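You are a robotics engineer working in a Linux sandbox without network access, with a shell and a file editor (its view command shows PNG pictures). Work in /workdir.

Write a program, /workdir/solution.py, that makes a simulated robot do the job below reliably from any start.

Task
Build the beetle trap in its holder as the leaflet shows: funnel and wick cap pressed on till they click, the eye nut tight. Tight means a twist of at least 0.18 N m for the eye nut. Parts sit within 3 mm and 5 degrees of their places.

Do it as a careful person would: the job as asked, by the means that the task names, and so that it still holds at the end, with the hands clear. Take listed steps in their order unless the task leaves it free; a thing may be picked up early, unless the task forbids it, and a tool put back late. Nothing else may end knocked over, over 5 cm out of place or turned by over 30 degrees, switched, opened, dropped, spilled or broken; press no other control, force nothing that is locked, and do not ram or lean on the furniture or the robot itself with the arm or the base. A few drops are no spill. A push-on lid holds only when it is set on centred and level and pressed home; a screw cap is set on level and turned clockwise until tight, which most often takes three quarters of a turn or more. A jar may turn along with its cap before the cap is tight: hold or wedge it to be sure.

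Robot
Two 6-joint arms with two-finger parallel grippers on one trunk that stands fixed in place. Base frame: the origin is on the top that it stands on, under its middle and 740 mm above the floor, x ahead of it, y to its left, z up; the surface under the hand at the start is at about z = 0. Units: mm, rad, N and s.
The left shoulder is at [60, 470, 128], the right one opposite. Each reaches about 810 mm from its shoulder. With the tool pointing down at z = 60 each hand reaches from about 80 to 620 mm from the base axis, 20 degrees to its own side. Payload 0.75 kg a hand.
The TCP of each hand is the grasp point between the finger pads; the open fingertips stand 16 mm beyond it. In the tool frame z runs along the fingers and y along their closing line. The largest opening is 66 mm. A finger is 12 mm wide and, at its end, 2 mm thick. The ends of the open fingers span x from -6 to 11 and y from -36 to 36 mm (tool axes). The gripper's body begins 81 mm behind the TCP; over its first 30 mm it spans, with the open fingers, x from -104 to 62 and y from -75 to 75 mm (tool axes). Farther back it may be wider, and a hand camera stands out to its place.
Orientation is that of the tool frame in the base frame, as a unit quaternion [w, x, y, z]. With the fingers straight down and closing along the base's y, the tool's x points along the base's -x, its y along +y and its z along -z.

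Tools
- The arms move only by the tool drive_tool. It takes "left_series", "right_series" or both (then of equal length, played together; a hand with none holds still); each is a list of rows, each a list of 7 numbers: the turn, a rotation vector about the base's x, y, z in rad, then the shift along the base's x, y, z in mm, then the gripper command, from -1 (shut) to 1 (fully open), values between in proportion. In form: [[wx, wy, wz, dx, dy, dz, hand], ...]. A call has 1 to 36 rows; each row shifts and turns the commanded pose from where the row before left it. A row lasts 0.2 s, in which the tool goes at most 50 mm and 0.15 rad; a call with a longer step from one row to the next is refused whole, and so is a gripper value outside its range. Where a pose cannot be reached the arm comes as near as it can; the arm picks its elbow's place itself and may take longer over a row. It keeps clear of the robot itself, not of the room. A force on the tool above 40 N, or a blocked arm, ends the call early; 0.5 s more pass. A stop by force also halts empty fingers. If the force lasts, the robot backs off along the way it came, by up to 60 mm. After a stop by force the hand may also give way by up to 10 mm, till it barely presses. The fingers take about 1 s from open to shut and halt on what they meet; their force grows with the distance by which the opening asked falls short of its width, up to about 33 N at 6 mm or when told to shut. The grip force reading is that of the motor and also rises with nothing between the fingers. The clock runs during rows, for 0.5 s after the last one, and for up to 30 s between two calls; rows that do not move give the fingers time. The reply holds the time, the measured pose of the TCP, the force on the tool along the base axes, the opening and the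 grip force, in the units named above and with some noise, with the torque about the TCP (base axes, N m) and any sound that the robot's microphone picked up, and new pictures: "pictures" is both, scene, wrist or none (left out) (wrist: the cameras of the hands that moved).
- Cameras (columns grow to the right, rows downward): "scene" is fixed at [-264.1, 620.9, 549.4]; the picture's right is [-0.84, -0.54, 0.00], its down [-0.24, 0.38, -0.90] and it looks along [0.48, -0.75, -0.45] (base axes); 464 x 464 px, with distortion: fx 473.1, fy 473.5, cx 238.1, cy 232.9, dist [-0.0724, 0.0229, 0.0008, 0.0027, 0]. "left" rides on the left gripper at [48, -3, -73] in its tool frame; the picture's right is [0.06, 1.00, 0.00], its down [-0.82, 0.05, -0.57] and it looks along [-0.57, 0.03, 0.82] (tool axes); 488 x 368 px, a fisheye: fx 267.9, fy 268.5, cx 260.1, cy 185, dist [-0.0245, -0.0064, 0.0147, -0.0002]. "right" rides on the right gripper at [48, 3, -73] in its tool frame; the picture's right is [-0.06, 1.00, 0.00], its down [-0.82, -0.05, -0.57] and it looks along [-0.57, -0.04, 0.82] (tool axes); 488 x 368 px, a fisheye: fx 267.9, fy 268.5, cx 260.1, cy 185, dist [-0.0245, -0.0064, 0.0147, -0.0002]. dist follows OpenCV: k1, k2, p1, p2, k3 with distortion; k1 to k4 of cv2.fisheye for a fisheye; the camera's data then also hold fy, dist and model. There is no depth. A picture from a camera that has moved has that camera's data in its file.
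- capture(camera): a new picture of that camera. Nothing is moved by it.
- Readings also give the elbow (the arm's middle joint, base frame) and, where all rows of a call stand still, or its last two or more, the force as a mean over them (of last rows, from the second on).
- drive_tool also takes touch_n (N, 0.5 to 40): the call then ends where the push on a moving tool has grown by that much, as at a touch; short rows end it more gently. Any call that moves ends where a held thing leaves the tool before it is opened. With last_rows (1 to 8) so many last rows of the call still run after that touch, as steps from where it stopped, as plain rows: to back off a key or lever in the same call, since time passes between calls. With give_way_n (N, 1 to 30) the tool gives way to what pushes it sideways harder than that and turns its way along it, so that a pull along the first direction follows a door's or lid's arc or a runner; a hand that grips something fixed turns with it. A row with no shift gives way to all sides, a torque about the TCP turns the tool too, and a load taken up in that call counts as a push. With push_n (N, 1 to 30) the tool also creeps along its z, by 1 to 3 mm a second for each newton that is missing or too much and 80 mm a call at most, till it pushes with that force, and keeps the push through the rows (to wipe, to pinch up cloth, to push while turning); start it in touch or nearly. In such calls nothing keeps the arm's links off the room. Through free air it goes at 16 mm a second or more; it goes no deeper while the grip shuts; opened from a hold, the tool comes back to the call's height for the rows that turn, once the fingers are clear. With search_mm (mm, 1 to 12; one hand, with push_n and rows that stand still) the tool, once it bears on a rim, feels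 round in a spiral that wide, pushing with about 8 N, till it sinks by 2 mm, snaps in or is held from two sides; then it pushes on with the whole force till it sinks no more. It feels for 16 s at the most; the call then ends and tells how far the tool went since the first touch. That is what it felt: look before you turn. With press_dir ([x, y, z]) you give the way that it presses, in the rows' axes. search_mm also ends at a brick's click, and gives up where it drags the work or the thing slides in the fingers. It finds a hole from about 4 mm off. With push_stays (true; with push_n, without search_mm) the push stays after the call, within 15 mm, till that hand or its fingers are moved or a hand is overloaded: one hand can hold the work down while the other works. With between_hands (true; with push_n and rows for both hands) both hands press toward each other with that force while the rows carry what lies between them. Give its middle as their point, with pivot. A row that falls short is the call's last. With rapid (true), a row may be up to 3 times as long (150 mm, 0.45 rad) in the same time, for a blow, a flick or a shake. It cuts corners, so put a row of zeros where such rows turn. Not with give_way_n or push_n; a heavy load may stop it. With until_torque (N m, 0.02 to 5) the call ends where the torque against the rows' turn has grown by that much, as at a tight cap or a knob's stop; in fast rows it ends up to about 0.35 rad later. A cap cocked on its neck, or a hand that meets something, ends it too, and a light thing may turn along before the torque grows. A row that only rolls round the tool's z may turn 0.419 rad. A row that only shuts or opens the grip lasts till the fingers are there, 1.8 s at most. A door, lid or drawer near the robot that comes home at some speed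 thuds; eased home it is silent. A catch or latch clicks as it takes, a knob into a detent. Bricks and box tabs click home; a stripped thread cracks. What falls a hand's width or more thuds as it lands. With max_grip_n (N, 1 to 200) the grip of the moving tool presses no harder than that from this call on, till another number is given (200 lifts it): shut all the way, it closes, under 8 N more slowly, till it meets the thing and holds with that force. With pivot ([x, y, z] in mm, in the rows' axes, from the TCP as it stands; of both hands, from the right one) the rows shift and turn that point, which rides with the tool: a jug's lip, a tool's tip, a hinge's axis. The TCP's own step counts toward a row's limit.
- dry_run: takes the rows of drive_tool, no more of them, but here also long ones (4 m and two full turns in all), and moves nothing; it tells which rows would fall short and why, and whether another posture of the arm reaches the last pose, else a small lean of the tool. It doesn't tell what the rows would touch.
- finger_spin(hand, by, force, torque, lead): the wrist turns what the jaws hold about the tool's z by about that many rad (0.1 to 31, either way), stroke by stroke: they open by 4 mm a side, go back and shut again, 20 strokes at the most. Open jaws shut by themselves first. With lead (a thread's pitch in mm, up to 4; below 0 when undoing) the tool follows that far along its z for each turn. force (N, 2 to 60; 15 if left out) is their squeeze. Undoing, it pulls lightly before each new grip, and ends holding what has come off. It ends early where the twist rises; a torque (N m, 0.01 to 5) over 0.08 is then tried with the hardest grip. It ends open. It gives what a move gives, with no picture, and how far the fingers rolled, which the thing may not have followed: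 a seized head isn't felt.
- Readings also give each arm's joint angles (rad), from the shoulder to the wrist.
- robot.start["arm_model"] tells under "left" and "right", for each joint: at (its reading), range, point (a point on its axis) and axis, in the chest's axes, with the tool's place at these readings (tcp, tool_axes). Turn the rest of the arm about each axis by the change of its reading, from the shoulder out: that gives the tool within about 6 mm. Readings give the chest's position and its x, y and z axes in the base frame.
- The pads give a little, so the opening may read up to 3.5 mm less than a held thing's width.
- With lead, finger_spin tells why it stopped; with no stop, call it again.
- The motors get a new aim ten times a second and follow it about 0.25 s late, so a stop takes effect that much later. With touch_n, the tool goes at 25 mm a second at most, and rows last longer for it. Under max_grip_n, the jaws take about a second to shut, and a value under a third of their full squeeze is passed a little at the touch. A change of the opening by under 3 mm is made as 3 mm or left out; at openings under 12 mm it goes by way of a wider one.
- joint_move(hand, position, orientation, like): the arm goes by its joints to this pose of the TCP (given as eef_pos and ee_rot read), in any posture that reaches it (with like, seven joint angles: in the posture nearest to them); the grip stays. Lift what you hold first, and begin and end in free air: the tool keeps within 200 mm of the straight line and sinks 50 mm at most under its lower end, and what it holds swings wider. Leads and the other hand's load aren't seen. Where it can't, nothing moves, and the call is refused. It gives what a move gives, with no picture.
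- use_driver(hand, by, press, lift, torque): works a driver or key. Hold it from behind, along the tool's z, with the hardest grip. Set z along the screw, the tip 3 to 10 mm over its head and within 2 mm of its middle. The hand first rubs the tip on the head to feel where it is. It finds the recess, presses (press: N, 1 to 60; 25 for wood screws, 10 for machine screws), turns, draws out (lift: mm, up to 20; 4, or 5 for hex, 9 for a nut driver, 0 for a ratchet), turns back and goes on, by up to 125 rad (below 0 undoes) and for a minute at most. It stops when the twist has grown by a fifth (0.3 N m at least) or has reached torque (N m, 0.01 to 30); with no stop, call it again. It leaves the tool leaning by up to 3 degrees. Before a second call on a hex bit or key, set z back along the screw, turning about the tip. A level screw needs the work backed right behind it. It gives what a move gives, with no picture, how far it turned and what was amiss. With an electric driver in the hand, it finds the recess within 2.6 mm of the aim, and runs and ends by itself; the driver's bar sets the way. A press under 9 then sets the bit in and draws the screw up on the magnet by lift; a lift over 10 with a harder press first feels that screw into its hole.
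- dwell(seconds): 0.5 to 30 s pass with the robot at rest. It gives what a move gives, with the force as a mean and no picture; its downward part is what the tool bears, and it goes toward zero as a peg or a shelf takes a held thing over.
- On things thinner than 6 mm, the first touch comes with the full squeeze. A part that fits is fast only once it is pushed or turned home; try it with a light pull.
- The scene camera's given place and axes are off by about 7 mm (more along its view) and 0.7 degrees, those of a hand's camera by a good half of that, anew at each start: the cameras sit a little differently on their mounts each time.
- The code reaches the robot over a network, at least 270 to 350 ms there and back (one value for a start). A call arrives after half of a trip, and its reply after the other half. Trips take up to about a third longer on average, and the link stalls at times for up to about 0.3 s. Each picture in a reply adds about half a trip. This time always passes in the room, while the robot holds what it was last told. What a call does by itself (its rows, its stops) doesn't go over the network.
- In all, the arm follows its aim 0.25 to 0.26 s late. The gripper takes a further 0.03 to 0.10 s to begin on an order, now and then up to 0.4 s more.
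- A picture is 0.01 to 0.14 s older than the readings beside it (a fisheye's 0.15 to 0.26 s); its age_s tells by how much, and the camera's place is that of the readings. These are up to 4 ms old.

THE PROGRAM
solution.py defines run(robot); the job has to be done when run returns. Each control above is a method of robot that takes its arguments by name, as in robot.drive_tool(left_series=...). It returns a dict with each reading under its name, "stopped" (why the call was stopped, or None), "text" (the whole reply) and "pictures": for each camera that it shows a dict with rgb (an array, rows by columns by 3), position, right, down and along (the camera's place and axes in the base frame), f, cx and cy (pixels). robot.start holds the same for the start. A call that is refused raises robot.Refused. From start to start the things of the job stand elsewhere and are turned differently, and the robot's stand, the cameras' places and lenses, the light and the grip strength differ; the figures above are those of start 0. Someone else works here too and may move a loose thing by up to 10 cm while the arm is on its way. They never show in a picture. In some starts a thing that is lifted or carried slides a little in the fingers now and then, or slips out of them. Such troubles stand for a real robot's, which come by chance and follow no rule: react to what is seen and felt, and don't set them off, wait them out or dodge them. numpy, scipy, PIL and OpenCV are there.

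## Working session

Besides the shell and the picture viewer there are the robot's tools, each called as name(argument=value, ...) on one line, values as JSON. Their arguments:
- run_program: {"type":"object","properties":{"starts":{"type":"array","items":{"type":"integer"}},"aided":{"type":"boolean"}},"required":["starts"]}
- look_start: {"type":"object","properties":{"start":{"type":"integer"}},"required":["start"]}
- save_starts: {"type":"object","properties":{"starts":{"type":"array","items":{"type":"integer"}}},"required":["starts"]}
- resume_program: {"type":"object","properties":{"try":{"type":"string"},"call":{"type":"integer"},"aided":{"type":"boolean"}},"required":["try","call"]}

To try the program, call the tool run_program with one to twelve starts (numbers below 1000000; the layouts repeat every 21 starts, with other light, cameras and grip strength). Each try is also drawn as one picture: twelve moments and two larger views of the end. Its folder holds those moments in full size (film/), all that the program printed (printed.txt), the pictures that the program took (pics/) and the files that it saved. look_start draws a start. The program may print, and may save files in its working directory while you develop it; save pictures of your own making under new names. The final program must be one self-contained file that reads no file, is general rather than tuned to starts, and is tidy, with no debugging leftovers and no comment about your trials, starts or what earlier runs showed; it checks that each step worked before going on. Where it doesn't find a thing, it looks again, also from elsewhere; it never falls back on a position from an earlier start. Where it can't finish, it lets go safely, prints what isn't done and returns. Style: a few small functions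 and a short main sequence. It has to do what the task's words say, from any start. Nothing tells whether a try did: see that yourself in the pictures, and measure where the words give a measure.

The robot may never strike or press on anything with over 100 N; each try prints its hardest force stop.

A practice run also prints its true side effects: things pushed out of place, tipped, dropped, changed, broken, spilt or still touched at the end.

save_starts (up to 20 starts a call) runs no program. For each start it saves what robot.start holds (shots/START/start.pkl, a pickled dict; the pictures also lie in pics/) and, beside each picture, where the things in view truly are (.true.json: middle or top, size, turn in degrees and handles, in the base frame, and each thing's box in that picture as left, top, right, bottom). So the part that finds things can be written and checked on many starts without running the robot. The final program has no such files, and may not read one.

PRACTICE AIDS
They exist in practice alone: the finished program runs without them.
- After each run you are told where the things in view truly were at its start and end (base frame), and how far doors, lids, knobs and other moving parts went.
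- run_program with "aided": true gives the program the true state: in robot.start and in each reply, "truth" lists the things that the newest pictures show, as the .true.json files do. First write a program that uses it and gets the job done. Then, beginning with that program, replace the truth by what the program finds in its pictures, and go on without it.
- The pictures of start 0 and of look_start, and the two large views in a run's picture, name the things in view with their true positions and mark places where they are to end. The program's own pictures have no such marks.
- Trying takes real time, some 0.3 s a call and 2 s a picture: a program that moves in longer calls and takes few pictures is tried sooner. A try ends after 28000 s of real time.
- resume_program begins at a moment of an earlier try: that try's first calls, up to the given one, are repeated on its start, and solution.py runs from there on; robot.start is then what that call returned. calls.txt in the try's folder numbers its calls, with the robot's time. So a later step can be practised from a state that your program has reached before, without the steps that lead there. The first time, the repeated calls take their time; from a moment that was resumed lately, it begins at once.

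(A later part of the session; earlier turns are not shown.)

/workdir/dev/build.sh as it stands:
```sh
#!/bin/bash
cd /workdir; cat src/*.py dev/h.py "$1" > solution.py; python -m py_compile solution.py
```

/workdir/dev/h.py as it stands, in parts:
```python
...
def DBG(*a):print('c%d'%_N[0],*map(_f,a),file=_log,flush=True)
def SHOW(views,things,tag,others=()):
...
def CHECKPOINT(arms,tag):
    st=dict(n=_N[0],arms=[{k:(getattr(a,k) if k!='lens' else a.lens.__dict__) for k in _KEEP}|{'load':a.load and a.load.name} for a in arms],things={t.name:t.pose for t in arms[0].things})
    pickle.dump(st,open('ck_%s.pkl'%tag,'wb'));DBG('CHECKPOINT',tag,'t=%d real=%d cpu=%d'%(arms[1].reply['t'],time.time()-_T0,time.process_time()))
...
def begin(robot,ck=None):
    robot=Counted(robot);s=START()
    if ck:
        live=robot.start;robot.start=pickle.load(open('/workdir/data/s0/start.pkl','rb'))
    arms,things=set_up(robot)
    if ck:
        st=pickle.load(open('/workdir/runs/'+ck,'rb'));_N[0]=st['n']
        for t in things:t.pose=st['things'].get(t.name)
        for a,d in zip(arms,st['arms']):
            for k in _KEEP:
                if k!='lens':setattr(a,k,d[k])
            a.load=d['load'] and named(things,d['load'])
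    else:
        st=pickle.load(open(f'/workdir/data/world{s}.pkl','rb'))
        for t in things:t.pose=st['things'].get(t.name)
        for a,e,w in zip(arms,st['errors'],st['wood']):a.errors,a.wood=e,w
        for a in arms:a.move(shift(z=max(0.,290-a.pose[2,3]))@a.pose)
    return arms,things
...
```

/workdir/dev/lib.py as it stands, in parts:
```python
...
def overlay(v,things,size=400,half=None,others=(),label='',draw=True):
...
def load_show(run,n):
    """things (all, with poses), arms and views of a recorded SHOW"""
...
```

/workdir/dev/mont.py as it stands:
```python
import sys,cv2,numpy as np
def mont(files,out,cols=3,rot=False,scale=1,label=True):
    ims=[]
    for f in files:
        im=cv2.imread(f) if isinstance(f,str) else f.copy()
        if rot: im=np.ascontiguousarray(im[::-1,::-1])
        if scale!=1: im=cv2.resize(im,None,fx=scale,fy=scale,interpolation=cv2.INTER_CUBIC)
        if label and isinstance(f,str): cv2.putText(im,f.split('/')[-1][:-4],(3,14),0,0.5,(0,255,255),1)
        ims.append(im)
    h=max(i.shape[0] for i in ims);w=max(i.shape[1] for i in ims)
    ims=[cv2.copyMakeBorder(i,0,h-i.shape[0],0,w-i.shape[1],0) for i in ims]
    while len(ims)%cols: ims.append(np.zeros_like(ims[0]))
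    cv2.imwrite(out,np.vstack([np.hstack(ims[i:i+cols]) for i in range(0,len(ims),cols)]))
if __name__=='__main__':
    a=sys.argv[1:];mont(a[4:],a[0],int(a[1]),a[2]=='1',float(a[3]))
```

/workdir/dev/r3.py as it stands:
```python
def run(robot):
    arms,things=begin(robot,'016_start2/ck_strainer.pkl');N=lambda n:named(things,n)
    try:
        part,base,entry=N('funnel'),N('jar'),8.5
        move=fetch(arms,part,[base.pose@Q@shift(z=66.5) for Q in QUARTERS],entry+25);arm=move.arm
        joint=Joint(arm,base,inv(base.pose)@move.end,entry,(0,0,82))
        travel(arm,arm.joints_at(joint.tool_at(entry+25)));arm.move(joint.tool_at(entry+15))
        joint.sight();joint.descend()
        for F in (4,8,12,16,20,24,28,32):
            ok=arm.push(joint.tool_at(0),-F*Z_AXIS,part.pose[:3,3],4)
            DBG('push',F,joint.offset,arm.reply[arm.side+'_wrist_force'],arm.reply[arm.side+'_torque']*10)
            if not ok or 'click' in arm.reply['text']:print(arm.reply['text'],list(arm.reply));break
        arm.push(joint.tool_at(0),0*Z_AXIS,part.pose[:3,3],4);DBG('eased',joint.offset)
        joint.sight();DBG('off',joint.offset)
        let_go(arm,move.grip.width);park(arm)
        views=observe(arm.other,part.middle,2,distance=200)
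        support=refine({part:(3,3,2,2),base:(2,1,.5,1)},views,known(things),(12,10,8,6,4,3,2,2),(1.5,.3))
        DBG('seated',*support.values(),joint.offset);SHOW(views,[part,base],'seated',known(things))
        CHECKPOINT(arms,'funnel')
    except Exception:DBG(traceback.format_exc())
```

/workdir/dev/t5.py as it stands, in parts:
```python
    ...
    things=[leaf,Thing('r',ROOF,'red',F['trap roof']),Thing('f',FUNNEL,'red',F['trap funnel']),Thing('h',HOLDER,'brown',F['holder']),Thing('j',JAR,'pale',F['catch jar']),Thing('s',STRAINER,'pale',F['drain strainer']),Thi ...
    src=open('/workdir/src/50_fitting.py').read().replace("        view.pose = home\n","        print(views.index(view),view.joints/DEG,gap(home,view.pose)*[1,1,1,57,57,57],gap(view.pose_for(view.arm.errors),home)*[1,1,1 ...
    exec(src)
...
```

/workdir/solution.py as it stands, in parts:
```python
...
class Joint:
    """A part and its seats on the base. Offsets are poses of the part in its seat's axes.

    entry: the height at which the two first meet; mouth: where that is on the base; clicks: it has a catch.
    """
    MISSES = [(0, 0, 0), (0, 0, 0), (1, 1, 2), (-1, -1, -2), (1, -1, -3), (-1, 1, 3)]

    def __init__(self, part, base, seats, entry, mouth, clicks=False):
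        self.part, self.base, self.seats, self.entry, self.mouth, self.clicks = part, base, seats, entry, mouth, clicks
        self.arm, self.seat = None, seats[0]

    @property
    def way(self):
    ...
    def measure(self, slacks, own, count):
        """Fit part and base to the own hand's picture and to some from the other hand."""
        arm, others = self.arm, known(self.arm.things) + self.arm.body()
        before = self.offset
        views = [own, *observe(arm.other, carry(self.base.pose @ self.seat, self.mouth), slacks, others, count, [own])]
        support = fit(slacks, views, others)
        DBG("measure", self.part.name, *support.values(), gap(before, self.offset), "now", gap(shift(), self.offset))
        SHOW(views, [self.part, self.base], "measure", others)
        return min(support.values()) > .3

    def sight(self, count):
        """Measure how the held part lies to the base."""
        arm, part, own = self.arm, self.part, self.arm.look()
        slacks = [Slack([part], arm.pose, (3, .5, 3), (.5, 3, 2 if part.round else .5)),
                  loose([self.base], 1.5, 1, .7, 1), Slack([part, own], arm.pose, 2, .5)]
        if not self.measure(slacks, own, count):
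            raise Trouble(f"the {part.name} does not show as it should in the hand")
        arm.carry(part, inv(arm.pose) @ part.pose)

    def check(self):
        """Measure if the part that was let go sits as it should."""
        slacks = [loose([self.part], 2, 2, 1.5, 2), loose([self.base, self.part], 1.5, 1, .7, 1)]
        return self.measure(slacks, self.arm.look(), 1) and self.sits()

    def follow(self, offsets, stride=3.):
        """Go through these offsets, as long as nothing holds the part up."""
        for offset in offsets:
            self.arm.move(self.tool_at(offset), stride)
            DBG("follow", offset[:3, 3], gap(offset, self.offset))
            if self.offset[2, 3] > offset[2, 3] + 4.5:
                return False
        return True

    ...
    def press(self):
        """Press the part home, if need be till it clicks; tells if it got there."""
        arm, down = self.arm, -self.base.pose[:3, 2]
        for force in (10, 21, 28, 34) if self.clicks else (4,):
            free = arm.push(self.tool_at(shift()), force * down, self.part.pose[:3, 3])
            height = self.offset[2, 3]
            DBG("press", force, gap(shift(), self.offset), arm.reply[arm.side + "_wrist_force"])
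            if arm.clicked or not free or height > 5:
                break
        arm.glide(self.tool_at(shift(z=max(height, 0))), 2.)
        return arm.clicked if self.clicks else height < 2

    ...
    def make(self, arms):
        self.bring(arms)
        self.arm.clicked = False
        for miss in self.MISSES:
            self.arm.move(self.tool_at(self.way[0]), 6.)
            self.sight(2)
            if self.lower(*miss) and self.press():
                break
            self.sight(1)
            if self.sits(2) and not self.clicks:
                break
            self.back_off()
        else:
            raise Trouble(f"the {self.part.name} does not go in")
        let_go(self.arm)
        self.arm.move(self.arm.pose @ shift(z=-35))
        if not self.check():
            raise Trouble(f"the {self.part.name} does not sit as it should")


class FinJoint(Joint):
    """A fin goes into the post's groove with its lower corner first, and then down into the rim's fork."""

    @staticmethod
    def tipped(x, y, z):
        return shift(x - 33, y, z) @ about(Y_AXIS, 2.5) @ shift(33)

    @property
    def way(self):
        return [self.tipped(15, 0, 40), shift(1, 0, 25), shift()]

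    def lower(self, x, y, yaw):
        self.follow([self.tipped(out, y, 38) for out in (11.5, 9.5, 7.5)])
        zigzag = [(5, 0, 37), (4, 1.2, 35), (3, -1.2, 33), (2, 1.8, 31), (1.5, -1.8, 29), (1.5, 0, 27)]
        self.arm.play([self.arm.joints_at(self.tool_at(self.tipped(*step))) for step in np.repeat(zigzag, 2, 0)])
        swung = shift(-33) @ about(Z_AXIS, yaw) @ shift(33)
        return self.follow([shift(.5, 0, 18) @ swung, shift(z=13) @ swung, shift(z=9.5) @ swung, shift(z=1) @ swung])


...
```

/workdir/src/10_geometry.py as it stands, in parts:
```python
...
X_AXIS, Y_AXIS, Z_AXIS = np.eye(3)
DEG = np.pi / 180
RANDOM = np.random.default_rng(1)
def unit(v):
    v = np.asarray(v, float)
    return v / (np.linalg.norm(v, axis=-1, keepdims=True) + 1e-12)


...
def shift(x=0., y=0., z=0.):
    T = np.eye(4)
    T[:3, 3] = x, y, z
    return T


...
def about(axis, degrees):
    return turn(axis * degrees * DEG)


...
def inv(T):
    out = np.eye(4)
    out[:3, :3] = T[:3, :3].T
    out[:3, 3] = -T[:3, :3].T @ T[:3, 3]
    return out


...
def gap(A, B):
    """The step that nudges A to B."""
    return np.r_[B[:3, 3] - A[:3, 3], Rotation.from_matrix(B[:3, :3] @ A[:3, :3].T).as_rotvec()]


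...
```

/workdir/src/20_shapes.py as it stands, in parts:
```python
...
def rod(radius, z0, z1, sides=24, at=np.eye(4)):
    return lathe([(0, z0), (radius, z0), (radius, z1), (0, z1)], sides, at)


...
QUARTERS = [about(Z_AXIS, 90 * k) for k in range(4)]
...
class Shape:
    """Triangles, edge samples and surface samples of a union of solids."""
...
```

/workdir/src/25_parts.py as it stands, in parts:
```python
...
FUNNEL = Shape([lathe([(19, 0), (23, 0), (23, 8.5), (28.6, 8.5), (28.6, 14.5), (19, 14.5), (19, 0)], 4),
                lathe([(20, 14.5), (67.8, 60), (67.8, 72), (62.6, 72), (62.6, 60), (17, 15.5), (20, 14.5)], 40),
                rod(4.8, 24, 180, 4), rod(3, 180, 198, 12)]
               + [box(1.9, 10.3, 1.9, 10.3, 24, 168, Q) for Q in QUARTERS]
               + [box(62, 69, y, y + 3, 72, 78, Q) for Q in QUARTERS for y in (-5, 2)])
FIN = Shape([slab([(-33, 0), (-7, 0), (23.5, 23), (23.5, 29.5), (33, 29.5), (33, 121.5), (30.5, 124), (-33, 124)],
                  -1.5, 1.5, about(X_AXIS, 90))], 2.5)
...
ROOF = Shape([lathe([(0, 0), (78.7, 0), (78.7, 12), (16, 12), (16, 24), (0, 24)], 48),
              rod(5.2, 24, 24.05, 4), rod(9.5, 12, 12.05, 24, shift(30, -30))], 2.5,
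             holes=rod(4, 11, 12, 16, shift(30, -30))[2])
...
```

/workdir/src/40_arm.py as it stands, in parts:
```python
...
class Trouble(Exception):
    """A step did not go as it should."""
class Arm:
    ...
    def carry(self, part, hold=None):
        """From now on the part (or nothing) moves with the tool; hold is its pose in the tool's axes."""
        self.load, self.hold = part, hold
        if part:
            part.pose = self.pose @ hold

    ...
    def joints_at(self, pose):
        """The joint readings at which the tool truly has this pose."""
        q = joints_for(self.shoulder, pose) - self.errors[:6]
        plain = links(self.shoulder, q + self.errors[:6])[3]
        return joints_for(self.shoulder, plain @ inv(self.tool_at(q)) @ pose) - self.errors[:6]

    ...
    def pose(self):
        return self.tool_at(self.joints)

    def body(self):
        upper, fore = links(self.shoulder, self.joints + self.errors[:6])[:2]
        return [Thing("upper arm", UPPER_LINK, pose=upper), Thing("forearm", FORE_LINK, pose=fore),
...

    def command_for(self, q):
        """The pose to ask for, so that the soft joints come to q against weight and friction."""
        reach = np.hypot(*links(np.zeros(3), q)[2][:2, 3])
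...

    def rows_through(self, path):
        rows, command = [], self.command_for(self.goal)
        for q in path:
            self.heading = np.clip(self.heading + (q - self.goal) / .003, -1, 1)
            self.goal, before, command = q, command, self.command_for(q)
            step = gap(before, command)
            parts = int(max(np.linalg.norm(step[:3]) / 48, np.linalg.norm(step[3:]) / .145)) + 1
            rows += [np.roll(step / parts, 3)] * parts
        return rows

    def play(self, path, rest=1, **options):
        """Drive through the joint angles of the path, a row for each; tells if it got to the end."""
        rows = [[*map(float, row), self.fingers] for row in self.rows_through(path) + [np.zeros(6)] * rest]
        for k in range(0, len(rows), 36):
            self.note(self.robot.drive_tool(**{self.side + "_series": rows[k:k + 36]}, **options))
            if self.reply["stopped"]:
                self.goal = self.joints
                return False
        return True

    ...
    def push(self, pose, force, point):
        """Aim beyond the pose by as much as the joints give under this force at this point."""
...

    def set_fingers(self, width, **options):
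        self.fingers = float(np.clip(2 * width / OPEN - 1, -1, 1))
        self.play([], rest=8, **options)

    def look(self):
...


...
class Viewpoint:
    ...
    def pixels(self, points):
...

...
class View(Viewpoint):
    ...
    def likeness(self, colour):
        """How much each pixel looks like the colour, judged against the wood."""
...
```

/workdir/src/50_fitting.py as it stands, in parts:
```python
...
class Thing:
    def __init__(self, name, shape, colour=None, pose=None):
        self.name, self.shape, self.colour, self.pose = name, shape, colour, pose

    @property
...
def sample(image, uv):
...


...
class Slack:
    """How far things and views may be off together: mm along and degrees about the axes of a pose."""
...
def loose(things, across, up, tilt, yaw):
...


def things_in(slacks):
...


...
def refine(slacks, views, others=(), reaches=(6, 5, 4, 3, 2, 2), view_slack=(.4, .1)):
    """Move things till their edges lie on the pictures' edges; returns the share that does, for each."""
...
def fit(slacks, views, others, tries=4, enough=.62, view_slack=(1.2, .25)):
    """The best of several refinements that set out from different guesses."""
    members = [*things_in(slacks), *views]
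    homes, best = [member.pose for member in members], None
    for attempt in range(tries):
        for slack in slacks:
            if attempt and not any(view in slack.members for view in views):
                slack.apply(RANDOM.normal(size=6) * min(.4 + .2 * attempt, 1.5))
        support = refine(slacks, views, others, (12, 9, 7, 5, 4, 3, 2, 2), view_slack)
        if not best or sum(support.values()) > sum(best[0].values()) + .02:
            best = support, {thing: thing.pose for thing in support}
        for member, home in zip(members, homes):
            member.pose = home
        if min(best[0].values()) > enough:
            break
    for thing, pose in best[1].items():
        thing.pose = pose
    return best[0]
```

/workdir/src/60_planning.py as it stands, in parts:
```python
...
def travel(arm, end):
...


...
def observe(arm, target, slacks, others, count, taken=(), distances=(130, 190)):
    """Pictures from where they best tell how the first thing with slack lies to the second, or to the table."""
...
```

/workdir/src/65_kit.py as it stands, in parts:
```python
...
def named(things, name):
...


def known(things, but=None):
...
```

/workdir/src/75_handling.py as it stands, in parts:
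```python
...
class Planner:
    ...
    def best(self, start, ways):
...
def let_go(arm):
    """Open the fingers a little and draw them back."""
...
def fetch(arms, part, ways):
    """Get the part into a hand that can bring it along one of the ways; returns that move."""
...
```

View /workdir/m.png

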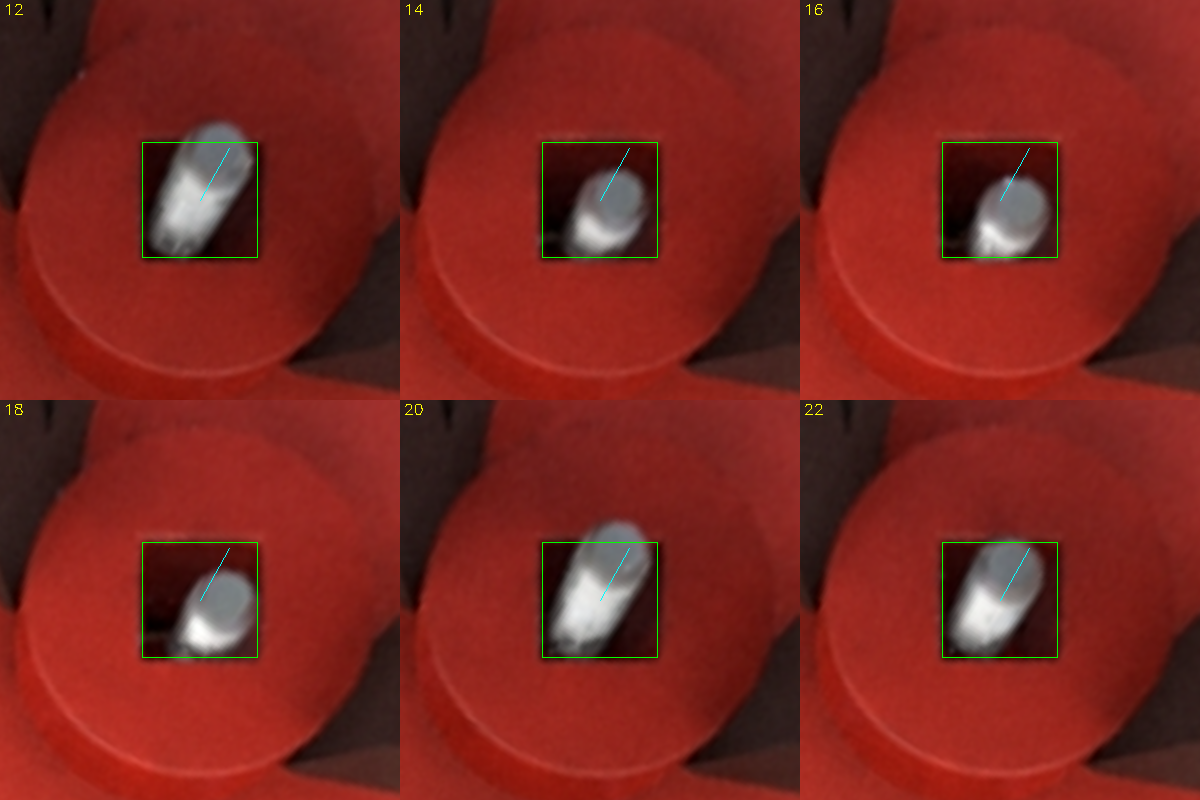

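```bash
cd /workdir && export OMP_NUM_THREADS=1 OPENBLAS_NUM_THREADS=1 && cat dev/j1.py; wc -l runs/*/joints.txt; python dev/j1.py 022_start2 309 400
```

```text
import numpy as np,sys
np.set_printoptions(precision=1,suppress=True,linewidth=200)
d=np.loadtxt(f'runs/{sys.argv[1]}/joints.txt');a,b=int(sys.argv[2]),int(sys.argv[3])
for r in d:
    if a<=r[0]<=b:
        q0,g0,h0,g,h,q=r[5:].reshape(6,6)
        print(int(r[0]),'LR'[int(r[1])],'%2d'%r[3],'d',*['%5.0f'%x for x in (g-g0)*1e3],'| h',*['%4.1f'%x for x in h],'| e',*['%5.1f'%x for x in (q-g)*1e3])
   49 runs/021_start2/joints.txt
  143 runs/022_start2/joints.txt
  192 total
310 R  3 d     0   -19    38     2   -31    10 | h  1.0 -1.0  1.0 -0.0 -1.0  1.0 | e   0.3   0.5   2.3   0.8  -1.9  -2.8
311 R  2 d    -0    -5    14    -1   -10     3 | h  0.9 -1.0  1.0 -0.3 -1.0  1.0 | e  -0.9  -7.7  11.9   1.4  -9.4   0.6
312 R  2 d     1     4     4    -1    -3    -1 | h  1.0  0.3  1.0 -0.7 -1.0  0.8 | e  -0.0  -5.3   4.9   0.5  -3.1   1.2
313 R  6 d    -0    -6    46    -1   -37    -1 | h  1.0 -1.0  1.0 -0.9 -1.0  0.3 | e  -0.2   4.7  -4.6   1.1   5.4   1.1
314 R  6 d    -0   -23   102    -1   -85    -1 | h  1.0 -1.0  1.0 -1.0 -1.0 -0.1 | e   1.0  -3.7   3.3  -2.1  -2.0   3.5
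315 R  6 d    -0     3    24    -0   -18    -0 | h  0.9 -0.1  1.0 -1.0 -1.0 -0.1 | e  -0.3 -20.2  -2.8   0.1  -2.7   2.5
316 R  7 d     0    -2   -28     0    21     0 | h  1.0 -0.8 -1.0 -0.9  1.0 -0.1 | e  -0.3 -17.3   2.9  -0.3  -2.5   2.6
319 L 34 d   750   127   319 -2236    39 -1088 | h  1.0  1.0 -1.0 -1.0  1.0 -1.0 | e   1.3  22.8 -33.5  24.8  14.9 -16.1
321 R  1 d     5    -1   -12    -8    17    -3 | h  1.0 -1.0 -1.0 -1.0  1.0 -1.0 | e  -0.5   1.3   1.5  -1.2  -6.5   1.4
322 R  6 d     2    29  -147     1   121    -1 | h  1.0  1.0 -1.0 -0.7  1.0 -1.0 | e  -0.5   9.9  -4.5  -2.4   3.5  -3.0
323 R  1 d     0   -10     4     2    -3     3 | h  1.0 -1.0  0.5  0.1 -0.2 -0.0 | e   3.6   4.9   1.6  -2.3   2.5  -0.8
325 L  2 d    -4   -12    15   -19    -4     8 | h -0.5 -1.0  1.0 -1.0 -0.4  1.0 | e   4.0  11.0   1.6  -0.7   0.2  -3.0
327 L 35 d  -262  -437   438   256  -705  3525 | h -1.0 -1.0  1.0  1.0 -1.0  1.0 | e  -5.1   3.2 -26.8  99.4   1.9 -97.6
329 R  3 d    -7    19   -24     9     3    -8 | h -1.0  1.0 -1.0  1.0  0.7 -1.0 | e   1.5  -3.3  -2.7  -1.0   0.4   6.6
330 R  3 d    -2    -1    19     1   -13    -7 | h -1.0  0.7  1.0  1.0 -1.0 -1.0 | e   1.2   1.9   1.6  -1.5   1.6  -0.2
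331 R  1 d    -1    -6    14     1   -14     0 | h -1.0 -1.0  1.0  1.0 -1.0 -0.9 | e  -1.5   2.3   0.2   3.9   0.5  -3.1
332 R  5 d     1   -14    51    -4   -40     3 | h -0.6 -1.0  1.0 -0.3 -1.0  0.0 | e  -1.0  -3.1   1.0   0.6  -2.8  -3.7
333 R  6 d     1   -15    96    -1   -76     3 | h -0.4 -1.0  1.0 -0.5 -1.0  1.0 | e  -1.2 -33.0   1.6   1.6  -5.8  -1.9
335 L  2 d     7    -4    28   -99    -4    96 | h  1.0 -1.0  1.0 -1.0 -1.0  1.0 | e  -4.4   0.8  -5.3  19.9   2.5 -21.1
337 R  6 d     5    56  -176    -6   153    19 | h  1.0  1.0 -1.0 -1.0  1.0  1.0 | e  -2.5  18.7  14.7  -1.7  -4.1  -3.9
338 R  4 d     2   -19   -15     2     4     4 | h  1.0 -1.0 -1.0 -0.4  1.0  1.0 | e   4.2  14.9 -15.5  -0.5  12.9   6.9
340 L  3 d   -50   -21    36    -3  -121   -30 | h -1.0 -1.0  1.0 -1.0 -1.0 -1.0 | e   7.3  -4.1   3.9 -12.4   2.6  17.8
342 L 23 d   282   457  -687    85   843  1718 | h -1.0  1.0 -1.0  1.0  1.0  1.0 | e   3.3  12.5 -33.8   9.8  27.9 -24.6
344 R  5 d   -15    -2    11    12   -16   -35 | h -1.0 -1.0  1.0  1.0 -1.0 -1.0 | e   4.9  -3.8   6.3  -7.1  -4.1   4.1
345 R  2 d    -5    -0    10     7    -8    -4 | h -1.0 -1.0  1.0  1.0 -1.0 -1.0 | e  -1.3  -3.9   4.0   0.3  -2.9   0.2
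346 R  2 d     1     0    12    -0    -9    -0 | h -0.6 -1.0  1.0  0.9 -1.0 -1.0 | e  -5.3   0.1  -9.4   7.6   5.4  -3.8
347 R  7 d     5   -11    60    -8   -45     4 | h  1.0 -1.0  1.0 -1.0 -1.0  0.2 | e  -3.2   2.4   7.5   7.0  -3.2  -4.2
348 R  5 d     6   -20    88    -7   -76    42 | h  1.0 -1.0  1.0 -1.0 -1.0  1.0 | e   4.1 -25.3  -8.7 -10.1   0.6   5.5
350 L 23 d  -338  -480   733   -18  -973 -1807 | h -1.0  1.0  1.0 -1.0 -1.0 -1.0 | e  -8.9   0.5  -8.4  72.2  -9.6 -66.4
352 R  6 d    -5    62  -186     7   162   -12 | h -0.7  1.0 -1.0  1.0  1.0 -1.0 | e   3.7  17.7  10.9   1.9   0.6   7.5
353 R  3 d    -4   -18   -11    -2    -1    -8 | h -1.0 -1.0 -1.0  0.4  0.8 -1.0 | e   1.4  10.3  -9.6   0.1   6.1  -1.6
355 L  3 d    50    13    -8  -128    98   149 | h  1.0  1.0 -1.0 -1.0  1.0  1.0 | e  -6.3  -1.8   0.6  15.6   0.0 -17.4
357 L 26 d   300   448  -673    48   848  1767 | h -1.0  1.0  1.0  1.0 -1.0  1.0 | e   5.1  13.0 -28.4   8.1  26.0 -21.3
359 R  9 d     1    -9    28     5   -26    57 | h -0.7 -1.0  1.0  1.0 -1.0  1.0 | e  -2.5  -8.5  13.7  -4.1  -8.6 -13.5
360 R  2 d     3     5     3     4    -4    13 | h  0.2  0.5  1.0  1.0 -1.0  1.0 | e  -3.8  -2.2  -1.7   4.8   1.4  -1.7
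361 R  3 d     4    -2    18    -5   -14     2 | h  1.0 -0.0  1.0 -0.6 -1.0  1.0 | e  -2.1   0.8  -5.1   3.5   5.6   7.8
362 R  6 d     2   -12    56    -4   -45    -8 | h  1.0 -1.0  1.0 -1.0 -1.0 -1.0 | e   1.9   4.5   5.4  -4.6  -5.2   3.5
363 R  5 d    -5   -22    91     4   -73   -42 | h -0.6 -1.0  1.0  0.5 -1.0 -1.0 | e   2.8 -22.6 -16.6  -0.9   6.5   0.9
365 L 16 d   -61  -215   360   -58  -228 -1580 | h -1.0 -1.0  1.0 -1.0 -1.0 -1.0 | e  -0.0   9.0  -5.4  21.1  -4.3  -4.3
367 R  6 d    -5    32  -145     3   126    -5 | h -1.0  1.0 -1.0  1.0  1.0 -1.0 | e   0.7  12.0  21.4  -2.0 -12.5   0.5
368 R  3 d    -1   -12   -21     2    12    -0 | h -1.0 -1.0 -1.0  1.0  1.0 -1.0 | e   0.1   8.9  -4.9   2.2   7.6   1.0
370 L 10 d   -80  -135   187   -53  -248   -15 | h -1.0  1.0 -1.0 -1.0 -1.0 -1.0 | e  -3.7 -10.3   0.4   7.0  -6.8 -11.0
372 L 29 d  -613   299  -752  2009   506 -2547 | h -1.0  1.0 -1.0  1.0  1.0 -1.0 | e  -2.8  -1.7   3.1   3.9  -4.5   2.7
374 R  6 d     6    -2    12   -12    -9    41 | h  1.0 -1.0  1.0 -1.0 -1.0  1.0 | e  -2.5  -3.5   4.0   2.0  -4.1 -11.3
375 R  2 d     3    -0    12    -2    -8    11 | h  1.0 -1.0  1.0 -1.0 -1.0  1.0 | e   0.1   1.1 -11.5  -0.5   7.9   0.7
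376 R  3 d    -0    -5    27     0   -20    -1 | h  1.0 -1.0  1.0 -0.8 -1.0  0.8 | e  -0.4   0.4   9.8   1.2  -5.6   3.1
377 R  4 d     0   -11    40    -1   -33    -3 | h  1.0 -1.0  1.0 -1.0 -1.0 -0.3 | e  -0.3   3.6  -4.5   1.2   5.4   3.1
378 R  6 d    -0   -15    91    -1   -81   -56 | h  0.9 -1.0  1.0 -1.0 -1.0 -1.0 | e   0.1  -5.6   3.7  -2.6  -3.4   5.1
379 R  6 d    -0     3    24    -0   -18    -0 | h  0.9 -0.0  1.0 -1.0 -1.0 -1.0 | e   1.8 -20.5  -4.5  -3.2  -2.4   2.7
380 R  8 d     0    -2   -30     0    23     0 | h  0.9 -0.7 -1.0 -0.9  1.0 -1.0 | e   1.9 -18.4   4.5  -4.5  -7.4   2.6
383 L 40 d   786   107   327 -2255    10 -1075 | h -1.0  1.0  1.0 -1.0 -1.0 -1.0 | e   3.7   3.9 -12.7  27.5   4.5 -22.5
385 R  2 d    -4     8   -24    10    32    -5 | h -0.4  1.0 -1.0  1.0  1.0 -1.0 | e   1.4   6.6   4.8  -1.9  -5.2  -2.2
386 R  7 d    -1    24  -149     2   119     3 | h -0.9  1.0 -1.0  1.0  1.0 -0.0 | e  -0.2   1.6  -3.5   4.5   4.2   0.7
387 R  1 d     0    -2     4    -5    -4    -1 | h -0.8  0.5  0.2 -0.5 -0.4 -0.3 | e  -1.4   1.6  -3.5   4.5   4.2  -0.6
389 L  5 d   -30  -125   217   -93  -141   113 | h -1.0 -1.0  1.0 -1.0 -1.0  1.0 | e  -0.7  10.2  -4.6  -1.7   1.7  -2.5
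392 L 28 d  -277  -241  -150  1112  -203  2556 | h -1.0  1.0 -1.0  1.0 -1.0  1.0 | e  -3.9  10.0 -49.8  35.7  50.4 -36.4
394 R  8 d    -0    28   -31    -4    15   -47 | h -1.0  1.0 -1.0 -1.0  1.0 -1.0 | e  -1.6   0.6   4.3  -2.0  -5.5   2.0
395 R  1 d     2    -5    12     2    -7    -2 | h -0.5 -0.6  1.0 -0.4 -1.0 -1.0 | e  -1.6   4.3  -6.3  -1.9   5.8  -1.8
396 R  2 d     2    -8    23     2   -18     2 | h  0.1 -1.0  1.0  0.3 -1.0 -0.4 | e   2.1   1.4   0.7  -1.8   1.8  -0.1
397 R  5 d    -2   -13    51     2   -42    -0 | h -0.6 -1.0  1.0  0.8 -1.0 -0.5 | e   2.2  -4.1   7.8  -2.9  -6.9  -0.3
398 R  6 d    -2   -21    99     3   -75    53 | h -1.0 -1.0  1.0  1.0 -1.0  1.0 | e   0.9   6.2  -9.6   1.3   8.2  -5.8
399 R  6 d    -0     3    24    -1   -18    -0 | h -1.0 -0.1  1.0  0.8 -1.0  1.0 | e   1.0 -15.0  -6.6   0.8  -0.3  -2.0
400 R  7 d     0    -3   -23     1    17     0 | h -1.0 -1.0 -1.0  1.0  1.0  1.0 | e   0.5 -12.7 -11.5   0.0   6.7  -2.4
```

```bash
cd /workdir && export OMP_NUM_THREADS=1 OPENBLAS_NUM_THREADS=1 && cat > dev/m5.py <<'E'
exec(open('/workdir/dev/lib.py').read())
STUD=Shape([rod(3,193,198,16)],.8)
ims=[]
for n,h in zip((12,14,16,18,20,22),(6.5,12,12,12,6.5,7.5)):
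    arms,things,views,own=load_show(sys.argv[1],n);N=lambda k:named(things,k)
    roof=N('roof');v=views[0];b=roof.pose
    refine([loose([roof],1,1,1,1)],[v],own,(4,3,2,2),(.01,.01));print('roof',gap(b,roof.pose)*[1,1,1,57,57,57])
    for trial in range(5):
        stud=Thing('stud',STUD,'pale',roof.pose@shift(*RANDOM.normal(size=2)*.8,-162-h))
        sup=fit([loose([stud],1.5,.2,.05,.05)],[v],[],tries=5,enough=.8,view_slack=(.01,.01))[stud]
        print(n,'%.2f'%sup,carry(inv(roof.pose)@stud.pose,[0,0,198]),end=' | ')
    print();ims.append(overlay(v,[stud],400,half=40,label=n))
cv2.imwrite('m.png',np.vstack([np.hstack(ims[i:i+3]) for i in range(0,len(ims),3)]))
E
python dev/m5.py 022_start2
```

```text
roof [ 0.17 -0.26 -1.25  0.22  0.1   0.35]
12 0.50 [-0.14  0.97 29.5 ] | 12 0.56 [-1.06 -0.66 29.48] | 12 0.60 [-1.91 -2.25 29.53] | 12 0.60 [-1.87 -2.18 29.33] | 12 0.50 [-0.11  0.97 29.49] | 
roof [-0.45  1.36  0.78  0.38  0.06  0.12]
14 0.61 [ 1.55  0.21 24.08] | 14 0.61 [ 1.53  0.2  24.1 ] | 14 0.61 [ 1.54  0.23 24.13] | 14 0.61 [ 1.54  0.19 24.09] | 14 0.61 [ 1.57  0.23 24.05] | 
roof [0.42 1.19 0.24 0.17 0.06 0.15]
16 0.65 [ 1.34 -0.79 24.09] | 16 0.65 [ 1.35 -0.79 24.05] | 16 0.65 [ 1.33 -0.82 24.07] | 16 0.65 [ 1.32 -0.83 24.12] | 16 0.66 [ 1.4  -0.73 24.07] | 
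roof [ 0.4   1.56 -0.13  0.37 -0.03  0.14]
18 0.66 [ 2.32  0.21 24.07] | 18 0.66 [ 2.28  0.13 24.06] | 18 0.65 [ 2.31  0.17 24.06] | 18 0.66 [ 2.29  0.16 24.09] | 18 0.66 [ 2.28  0.14 24.08] | 
roof [-0.36  0.27 -1.2   0.25  0.15  0.2 ]
20 0.55 [-0.27  1.11 29.49] | 20 0.57 [-1.25 -0.76 29.33] | 20 0.56 [-0.27  1.12 29.49] | 20 0.58 [-1.27 -0.82 29.46] | 20 0.57 [-1.35 -0.91 29.73] | 
roof [-0.12  0.59  0.04  0.44  0.28  0.45]
22 0.61 [-0.74  0.08 28.5 ] | 22 0.61 [-0.7   0.13 28.51] | 22 0.53 [-1.82 -1.84 28.52] | 22 0.61 [-0.67  0.17 28.48] | 22 0.61 [-0.73  0.08 28.52] | 
```

```bash
cd /workdir && export OMP_NUM_THREADS=1 OPENBLAS_NUM_THREADS=1 && cat > dev/m5.py <<'E'
exec(open('/workdir/dev/lib.py').read())
def stud_offset(view, tip):
    """How far the stud's pale tip shows from where it was thought to be, judged by its far rim."""
    away = unit((tip - view.pose[:3, 3]) * [1, 1, 0])
    rim = np.array([carry(about(Z_AXIS, angle), away) for angle in range(-105, 106, 15)])
    offsets = np.mgrid[-4:4.1:.2, -4:4.1:.2, 0:1].reshape(3, -1).T
    inner, outer = (sample(1 - view.likeness("red"), view.pixels(tip + offsets[:, None] + rim * r)).mean(1)
                    for r in (2.5, 3.5))
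    return offsets[(inner - outer).argmax()], (inner - outer).max()
def stud_offset2(view, tip):
    away = unit((tip - view.pose[:3, 3]) * [1, 1, 0])
    rim = np.array([carry(about(Z_AXIS, angle), away) for angle in range(-105, 106, 15)])
    offsets = np.mgrid[-4:4.1:.2, -4:4.1:.2, 0:1].reshape(3, -1).T
    inner, outer = (sample(view.tones[...,2], view.pixels(tip + offsets[:, None] + rim * r))
                    for r in (2.6, 3.4))
    s=np.clip(inner-outer,-1,2.5).mean(1)+.1*(inner-outer).clip(-1,6).mean(1)
    return offsets[s.argmax()], s.max()
ims=[]
for n,h in zip((12,14,16,18,20,22),(6.5,12,12,12,6.5,7.5)):
    arms,things,views,own=load_show(sys.argv[1],n);N=lambda k:named(things,k)
    roof=N('roof');v=views[0];b=roof.pose
    refine([loose([roof],1,1,1,1)],[v],own,(4,3,2,2),(.01,.01))
    tip=carry(roof.pose,[0,0,36-h])
    for f in (stud_offset,stud_offset2):
        o,m=f(v,tip);print(n,o@roof.pose[:3,:3],'%.2f'%m,end='   ')
    print()
    c=v.pixels(tip).astype(int);ims.append(np.hstack([cv2.resize(x[c[1]-30:c[1]+30,c[0]-30:c[0]+30],None,fx=4,fy=4) for x in (v.likeness('pale'),v.likeness('red'),v.tones[...,2]/16)]))
cv2.imwrite('m.png',255*np.vstack([np.hstack(ims[i:i+2]) for i in range(0,len(ims),2)]))
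E
python dev/m5.py 022_start2
```

```text
12 [-0.2   0.8  -0.01] 0.94   12 [-0.2   1.   -0.01] 2.85   
14 [ 1.2  -0.02  0.04] 0.96   14 [ 1.   -0.21  0.04] 2.86   
16 [ 1.41 -0.77  0.06] 0.93   16 [ 1.21 -0.78  0.05] 2.91   
18 [ 2.   -0.16  0.06] 0.96   18 [ 2.01 -0.36  0.07] 2.88   
20 [-0.21  1.2  -0.02] 0.94   20 [-0.21  1.   -0.02] 2.86   
22 [-0.8   0.19 -0.01] 1.00   22 [-0.6   0.19 -0.01] 2.87   [ WARN:0@6.264] global loadsave.cpp:1063 imwrite_ Unsupported depth image for selected encoder is fallbacked to CV_8U.
```

View /workdir/m.png

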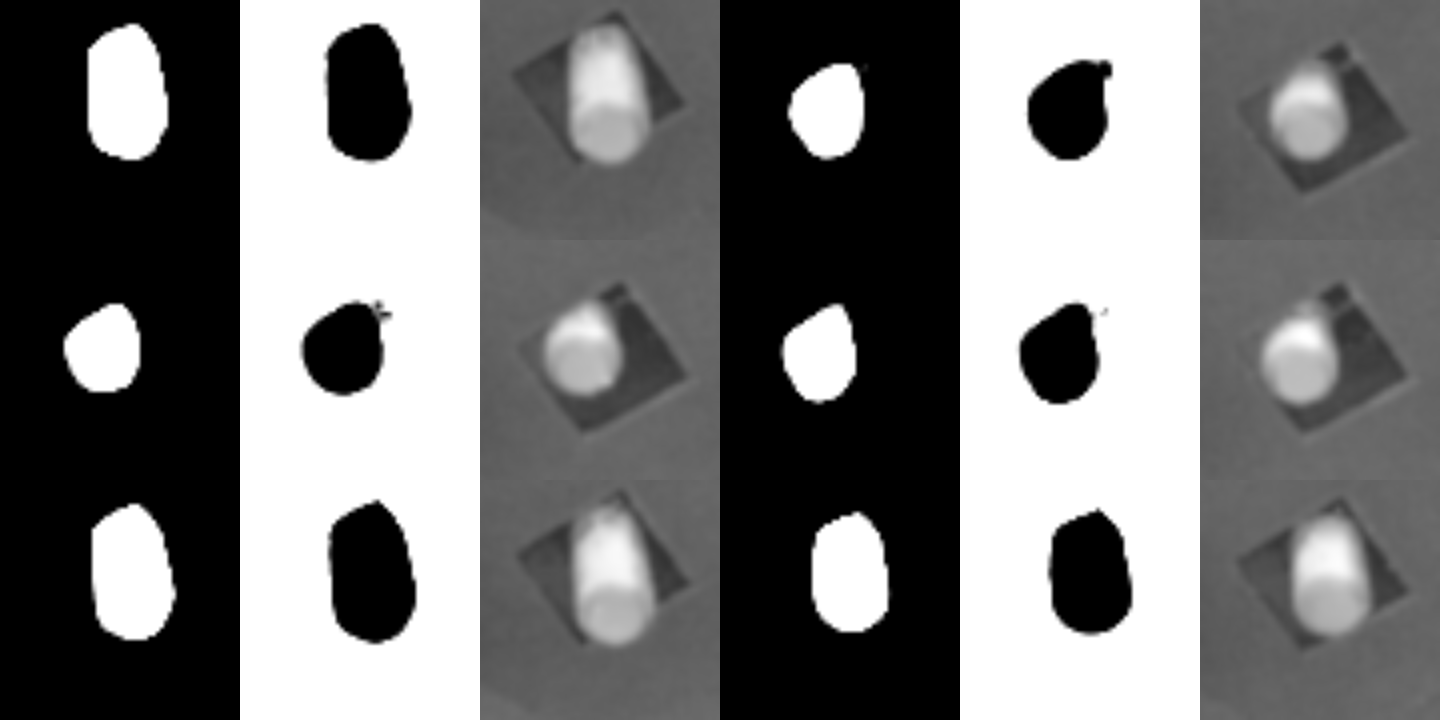

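```bash
cd /workdir && python - <<'E'
import re
def sub(f,a,b,n=1):
    s=open(f).read();assert s.count(a)>=1,(f,a);open(f,'w').write(s.replace(a,b) if n==0 else s.replace(a,b,n))
sub('src/40_arm.py','''    def rows_through(self, path):
        rows, command = [], self.command_for(self.goal)
        for q in path:
            self.heading = np.clip(self.heading + (q - self.goal) / .003, -1, 1)
''','''    def rows_through(self, path, moving):
        rows, command = [], self.command_for(self.goal)
        for q in path:
            self.heading = np.clip(self.heading + moving * (q - self.goal) / .003, -1, 1)
''')
sub('src/40_arm.py','''    def play(self, path, rest=1, **options):''','''    def play(self, path, rest=1, moving=True, **options):''')
sub('src/40_arm.py','self.rows_through(path) +','self.rows_through(path, moving) +')
sub('src/40_arm.py','''    def set_fingers(''','''    def relax(self):
        """Take back what the aim lies beyond the place where the tool is held up."""
        self.play(np.linspace(self.goal, self.joints, 4)[1:], moving=False)

    def set_fingers(''')
sub('src/50_fitting.py','''        self.name, self.shape, self.colour, self.pose = name, shape, colour, pose
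''','''        self.name, self.shape, self.colour, self.pose, self.joined = name, shape, colour, pose, False
''')
sub('src/50_fitting.py','if min(best[0].values()) > enough:','if min(list(best[0].values())[:2]) > enough:')
E
cat > src/80_joining.py <<'E'


# ---------------------------------------------------------------- joining parts

class Joint:
    """A part and its seats on the base. Offsets are poses of the part in its seat's axes.

    entry: the height at which the two first meet; mouth: where that is on the base; clicks: it has a catch.
    """
    MISSES = [(0, 0, 0), (0, 0, 0), (1, 1, 2), (-1, -1, -2), (1, -1, -3), (-1, 1, 3)]

    def __init__(self, part, base, seats, entry, mouth, clicks=False):
        self.part, self.base, self.seats, self.entry, self.mouth, self.clicks = part, base, seats, entry, mouth, clicks
        self.arm, self.seat = None, seats[0]

    @property
    def way(self):
        return [shift(z=self.entry + 13), shift(z=self.entry / 2), shift()]

    @property
    def offset(self):
        return inv(self.base.pose @ self.seat) @ self.part.pose

    @property
    def trap(self):
        return [thing for thing in self.arm.things if thing.joined]

    def tool_at(self, offset):
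        return self.base.pose @ self.seat @ offset @ inv(self.arm.hold)

    def sits(self, within=2.5):
        lean = np.linalg.norm(gap(shift(), self.offset)[3:5 if self.part.round else 6]) / DEG
        return np.linalg.norm(carry(self.offset, self.part.shape.middle) - self.part.shape.middle) < within and lean < 4

    def base_slacks(self, *riders):
        """The fins hide the funnel's post, so they stand in for it."""
        fins = [thing for thing in self.trap if thing.shape is FIN and self.base.shape is FUNNEL]
        return [loose([self.base, *fins, *riders], 1.5, 1, .7, 1),
                *[Slack([fin], fin.pose, (1, .3, .3), (.3, .5, .5)) for fin in fins]]

    def measure(self, slacks, own, count):
        """Fit part and base to the own hand's picture and to some from the other hand."""
        arm, others = self.arm, known(self.arm.things) + self.arm.body()
        built = {thing: inv(self.base.pose) @ thing.pose for thing in self.trap}
        before = self.offset
        views = [own, *observe(arm.other, carry(self.base.pose @ self.seat, self.mouth), slacks, others, count, [own])]
        support = fit(slacks, views, others)
        DBG("measure", self.part.name, *support.values(), gap(before, self.offset), "now", gap(shift(), self.offset))
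        SHOW(views, things_in(slacks), "measure", others)
        for thing, pose in built.items():
            thing.pose = self.base.pose @ pose
        return min(support[self.part], support[self.base]) > .3

    def sight(self, count):
        """Measure how the held part lies to the base."""
        arm, part, own = self.arm, self.part, self.arm.look()
        slacks = [Slack([part], arm.pose, (3, .5, 3), (.5, 3, 2 if part.round else .5)),
                  *self.base_slacks(), Slack([part, own], arm.pose, 2, .5)]
        if not self.measure(slacks, own, count):
            raise Trouble(f"the {part.name} does not show as it should in the hand")
        arm.carry(part, inv(arm.pose) @ part.pose)

    def check(self):
        """Measure if the part that was let go sits as it should."""
        slacks = [loose([self.part], 2, 2, 1.5, 2), *self.base_slacks(self.part)]
        return self.measure(slacks, self.arm.look(), 1) and self.sits()

    def follow(self, offsets, stride=3.):
        """Go through these offsets, as long as nothing holds the part up."""
        for offset in offsets:
            self.arm.move(self.tool_at(offset), stride)
            DBG("follow", offset[:3, 3], gap(offset, self.offset))
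            if offset[2, 3] < min(self.offset[2, 3] - 4.5, self.entry):
                self.arm.relax()
                return False
        return True

    def lower(self, x, y, yaw):
        miss = shift(x, y) @ about(Z_AXIS, yaw)
        heights = [self.entry + 9, self.entry + 6, self.entry + 3, max(self.entry - 7, 2)]
        return (self.follow([shift(z=height) @ miss for height in heights])
                and (self.entry < 15 or self.follow([shift(z=5)], 6.)))

    def press(self):
        """Press the part home, if need be till it clicks; tells if it got there."""
        arm, down = self.arm, -self.base.pose[:3, 2]
        for force in (10, 21, 28, 34) if self.clicks else (4,):
            free = arm.push(self.tool_at(shift()), force * down, self.part.pose[:3, 3])
            height = self.offset[2, 3]
            DBG("press", force, gap(shift(), self.offset), arm.reply[arm.side + "_wrist_force"])
            if arm.clicked or not free or height > 5:
                break
        arm.relax()
        DBG("relaxed", gap(shift(), self.offset), arm.reply[arm.side + "_wrist_force"])
        return arm.clicked if self.clicks else height < 2

    def back_off(self):
        for offset in self.way[-2::-1]:
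            if offset[2, 3] > self.offset[2, 3]:
                self.arm.move(self.tool_at(offset), 8.)

    def bring(self, arms):
        ways = [[self.base.pose @ seat @ offset for offset in self.way] for seat in self.seats]
        move = fetch(arms, self.part, ways)
        self.arm, self.seat = move.arm, inv(self.base.pose) @ move.way[-1]
        travel(self.arm, self.arm.joints_at(self.tool_at(shift(z=10) @ self.way[0])))

    def insert(self):
        self.arm.clicked = False
        for miss in self.MISSES:
            self.arm.move(self.tool_at(self.way[0]), 6.)
            self.sight(2)
            if self.lower(*miss) and self.press():
                return
            self.sight(1)
            if self.sits(2) and not self.clicks:
                return
            self.back_off()
        raise Trouble(f"the {self.part.name} does not go in")

    def make(self, arms):
        self.bring(arms)
        self.insert()
        let_go(self.arm)
        self.arm.move(self.arm.pose @ shift(z=-35))
        if not self.check():
            raise Trouble(f"the {self.part.name} does not sit as it should")
        self.part.pose, self.part.joined = self.base.pose @ self.seat, True


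class FinJoint(Joint):
    """A fin goes into the post's groove with its lower corner first, and then down into the rim's fork."""

    @staticmethod
    def tipped(x, y, z):
        return shift(x - 33, y, z) @ about(Y_AXIS, 2.5) @ shift(33)

    @property
    def way(self):
        return [self.tipped(15, 0, 40), shift(1, 0, 25), shift()]

    def lower(self, x, y, yaw):
        self.follow([self.tipped(out, y, 38) for out in (11.5, 9.5, 7.5)])
        zigzag = [(5, 0, 37), (4, 1.2, 35), (3, -1.2, 33), (2, 1.8, 31), (1.5, -1.8, 29), (1.5, 0, 27)]
        self.arm.play([self.arm.joints_at(self.tool_at(self.tipped(*step))) for step in np.repeat(zigzag, 2, 0)])
        swung = shift(-33) @ about(Z_AXIS, yaw) @ shift(33)
        return self.follow([shift(.5, 0, 18) @ swung, shift(z=13) @ swung, shift(z=9.5) @ swung, shift(z=1) @ swung])


class RoofJoint(Joint):
    """The roof's square hole takes the stud first; the stud then shows in it, and tells where the post is."""

    def find_stud(self):
        view, roof = self.arm.look(), Thing("roof", ROOF, "red", self.part.pose)
        refine([loose([roof], 1, 1, 1, 1)], [view], self.arm.body(), (4, 3, 2, 2), (.01, .01))
        tip = carry(roof.pose @ inv(self.part.pose) @ self.base.pose, (0, 0, 198))
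        away = unit((tip - view.pose[:3, 3]) * [1, 1, 0])
        rim = np.array([carry(about(Z_AXIS, angle), away) for angle in range(-105, 106, 15)])
        steps = np.mgrid[-4:4.1:.2, -4:4.1:.2, 0:1].reshape(3, -1).T
        inner, outer = (sample(view.likeness("red"), view.pixels(tip + steps[:, None] + rim * radius)).mean(1)
                        for radius in (2.5, 3.5))
        DBG("stud", steps[(outer - inner).argmax()], (outer - inner).max(), gap(shift(), self.offset))
        SHOW([view], [roof], "stud")
        if (outer - inner).max() > .6:
            for thing in self.trap:
                thing.pose = shift(*steps[(outer - inner).argmax()]) @ thing.pose

    def lower(self, x, y, yaw):
        if not self.follow([shift(x, y, height) for height in (39, 36, 33, 23)]):
            return False
        for twist in (0, 0, 2, -2, 4, -4):
            self.follow([shift(z=height) @ about(Z_AXIS, twist) for height in (19, 15)])
            self.find_stud()
            if self.follow([shift(z=height) @ about(Z_AXIS, twist) for height in (14.5, 5)]):
                return True
        return False
E
sed -i 's/for t in things:t.pose=st\[.things.\].get(t.name)$/&/' dev/h.py
python - <<'E'
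s=open('/workdir/dev/h.py').read()
s=s.replace("things={t.name:t.pose for t in arms[0].things})","things={t.name:t.pose for t in arms[0].things},joined=[t.name for t in arms[0].things if t.joined])")
s=s.replace("""_N[0]=st['n']
        for t in things:t.pose=st['things'].get(t.name)""","""_N[0]=st['n']
        for t in things:t.pose=st['things'].get(t.name);t.joined=t.name in st.get('joined',())""")
open('/workdir/dev/h.py','w').write(s)
E
cat > dev/r7.py <<'E'
def run(robot):
    arms,things=begin(robot,'022_start2/ck_fin1.pkl');N=lambda n:named(things,n)
    try:
        base=N('funnel')
        for n in ('jar','strainer','funnel'):N(n).joined=True
        for k,Q in zip((4,3,2,1),QUARTERS):N(f'fin {k}').pose=base.pose@Q@shift(39,0,42.5);N(f'fin {k}').joined=True
        j=RoofJoint(N('roof'),base,[about(Z_AXIS,-90)@shift(z=162)],30,(0,0,30));j.make(arms);CHECKPOINT(arms,'roof')
    except Exception:DBG(traceback.format_exc())
E
dev/build.sh dev/r7.py
```

```text
(no output)
```

resume_program(try="022_start2", call=290)

```text
start 2: the program ran to its end; ended at 979 s after 38 calls; force stops 0; side effects: none; picture: runs/023_start2/film.png
truly, at the start (base frame, mm): catch jar middle [174.0, -129.0, 38.0], turned 69.0 degrees; drain strainer middle [359.0, 244.0, 29.0], turned -9.0 degrees; trap fin middle [331.0, 122.0, 70.0], turned 2.0 degrees; trap fin middle [332.0, 77.0, 70.0], turned 2.0 degrees; trap fin middle [334.0, 32.0, 70.0], turned 2.0 degrees; trap fin middle [335.0, -13.0, 70.0], turned 2.0 degrees; trap roof middle [304.0, -524.0, 12.0], turned -41.0 degrees; lure vial middle [105.0, -19.0, 30.0], turned -98.0 degrees; trap funnel middle [290.0, -310.0, 99.0], turned -90.0 degrees; eye nut middle [467.0, -287.0, 8.0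], turned 43.0 degrees; wick cap middle [163.0, -321.0, 10.0], turned 110.0 degrees
truly, at the end (base frame, mm): catch jar middle [290.0, -139.0, 46.0], turned -90.0 degrees; trap fin middle [330.0, -139.0, 179.0], turned 0.0 degrees; trap fin middle [290.0, -100.0, 179.0], turned 90.0 degrees; trap fin middle [251.0, -139.0, 179.0], turned -179.0 degrees; trap fin middle [291.0, -178.0, 179.0], turned -90.0 degrees; trap roof middle [290.0, -140.0, 247.0], turned -89.0 degrees; lure vial middle [105.0, -19.0, 30.0], turned -98.0 degrees; trap funnel middle [290.0, -139.0, 174.0], turned 90.0 degrees; eye nut middle [467.0, -287.0, 8.0], turned 43.0 degrees; wick cap middle [163.0, -321.0, 10.0], turned 110.0 degrees; fin rack middle [309.0, 54.0, 22.0], turned -88.0 degrees; trap leaflet middle [563.0, -16.0, 133.0], turned -80.0 degrees
```

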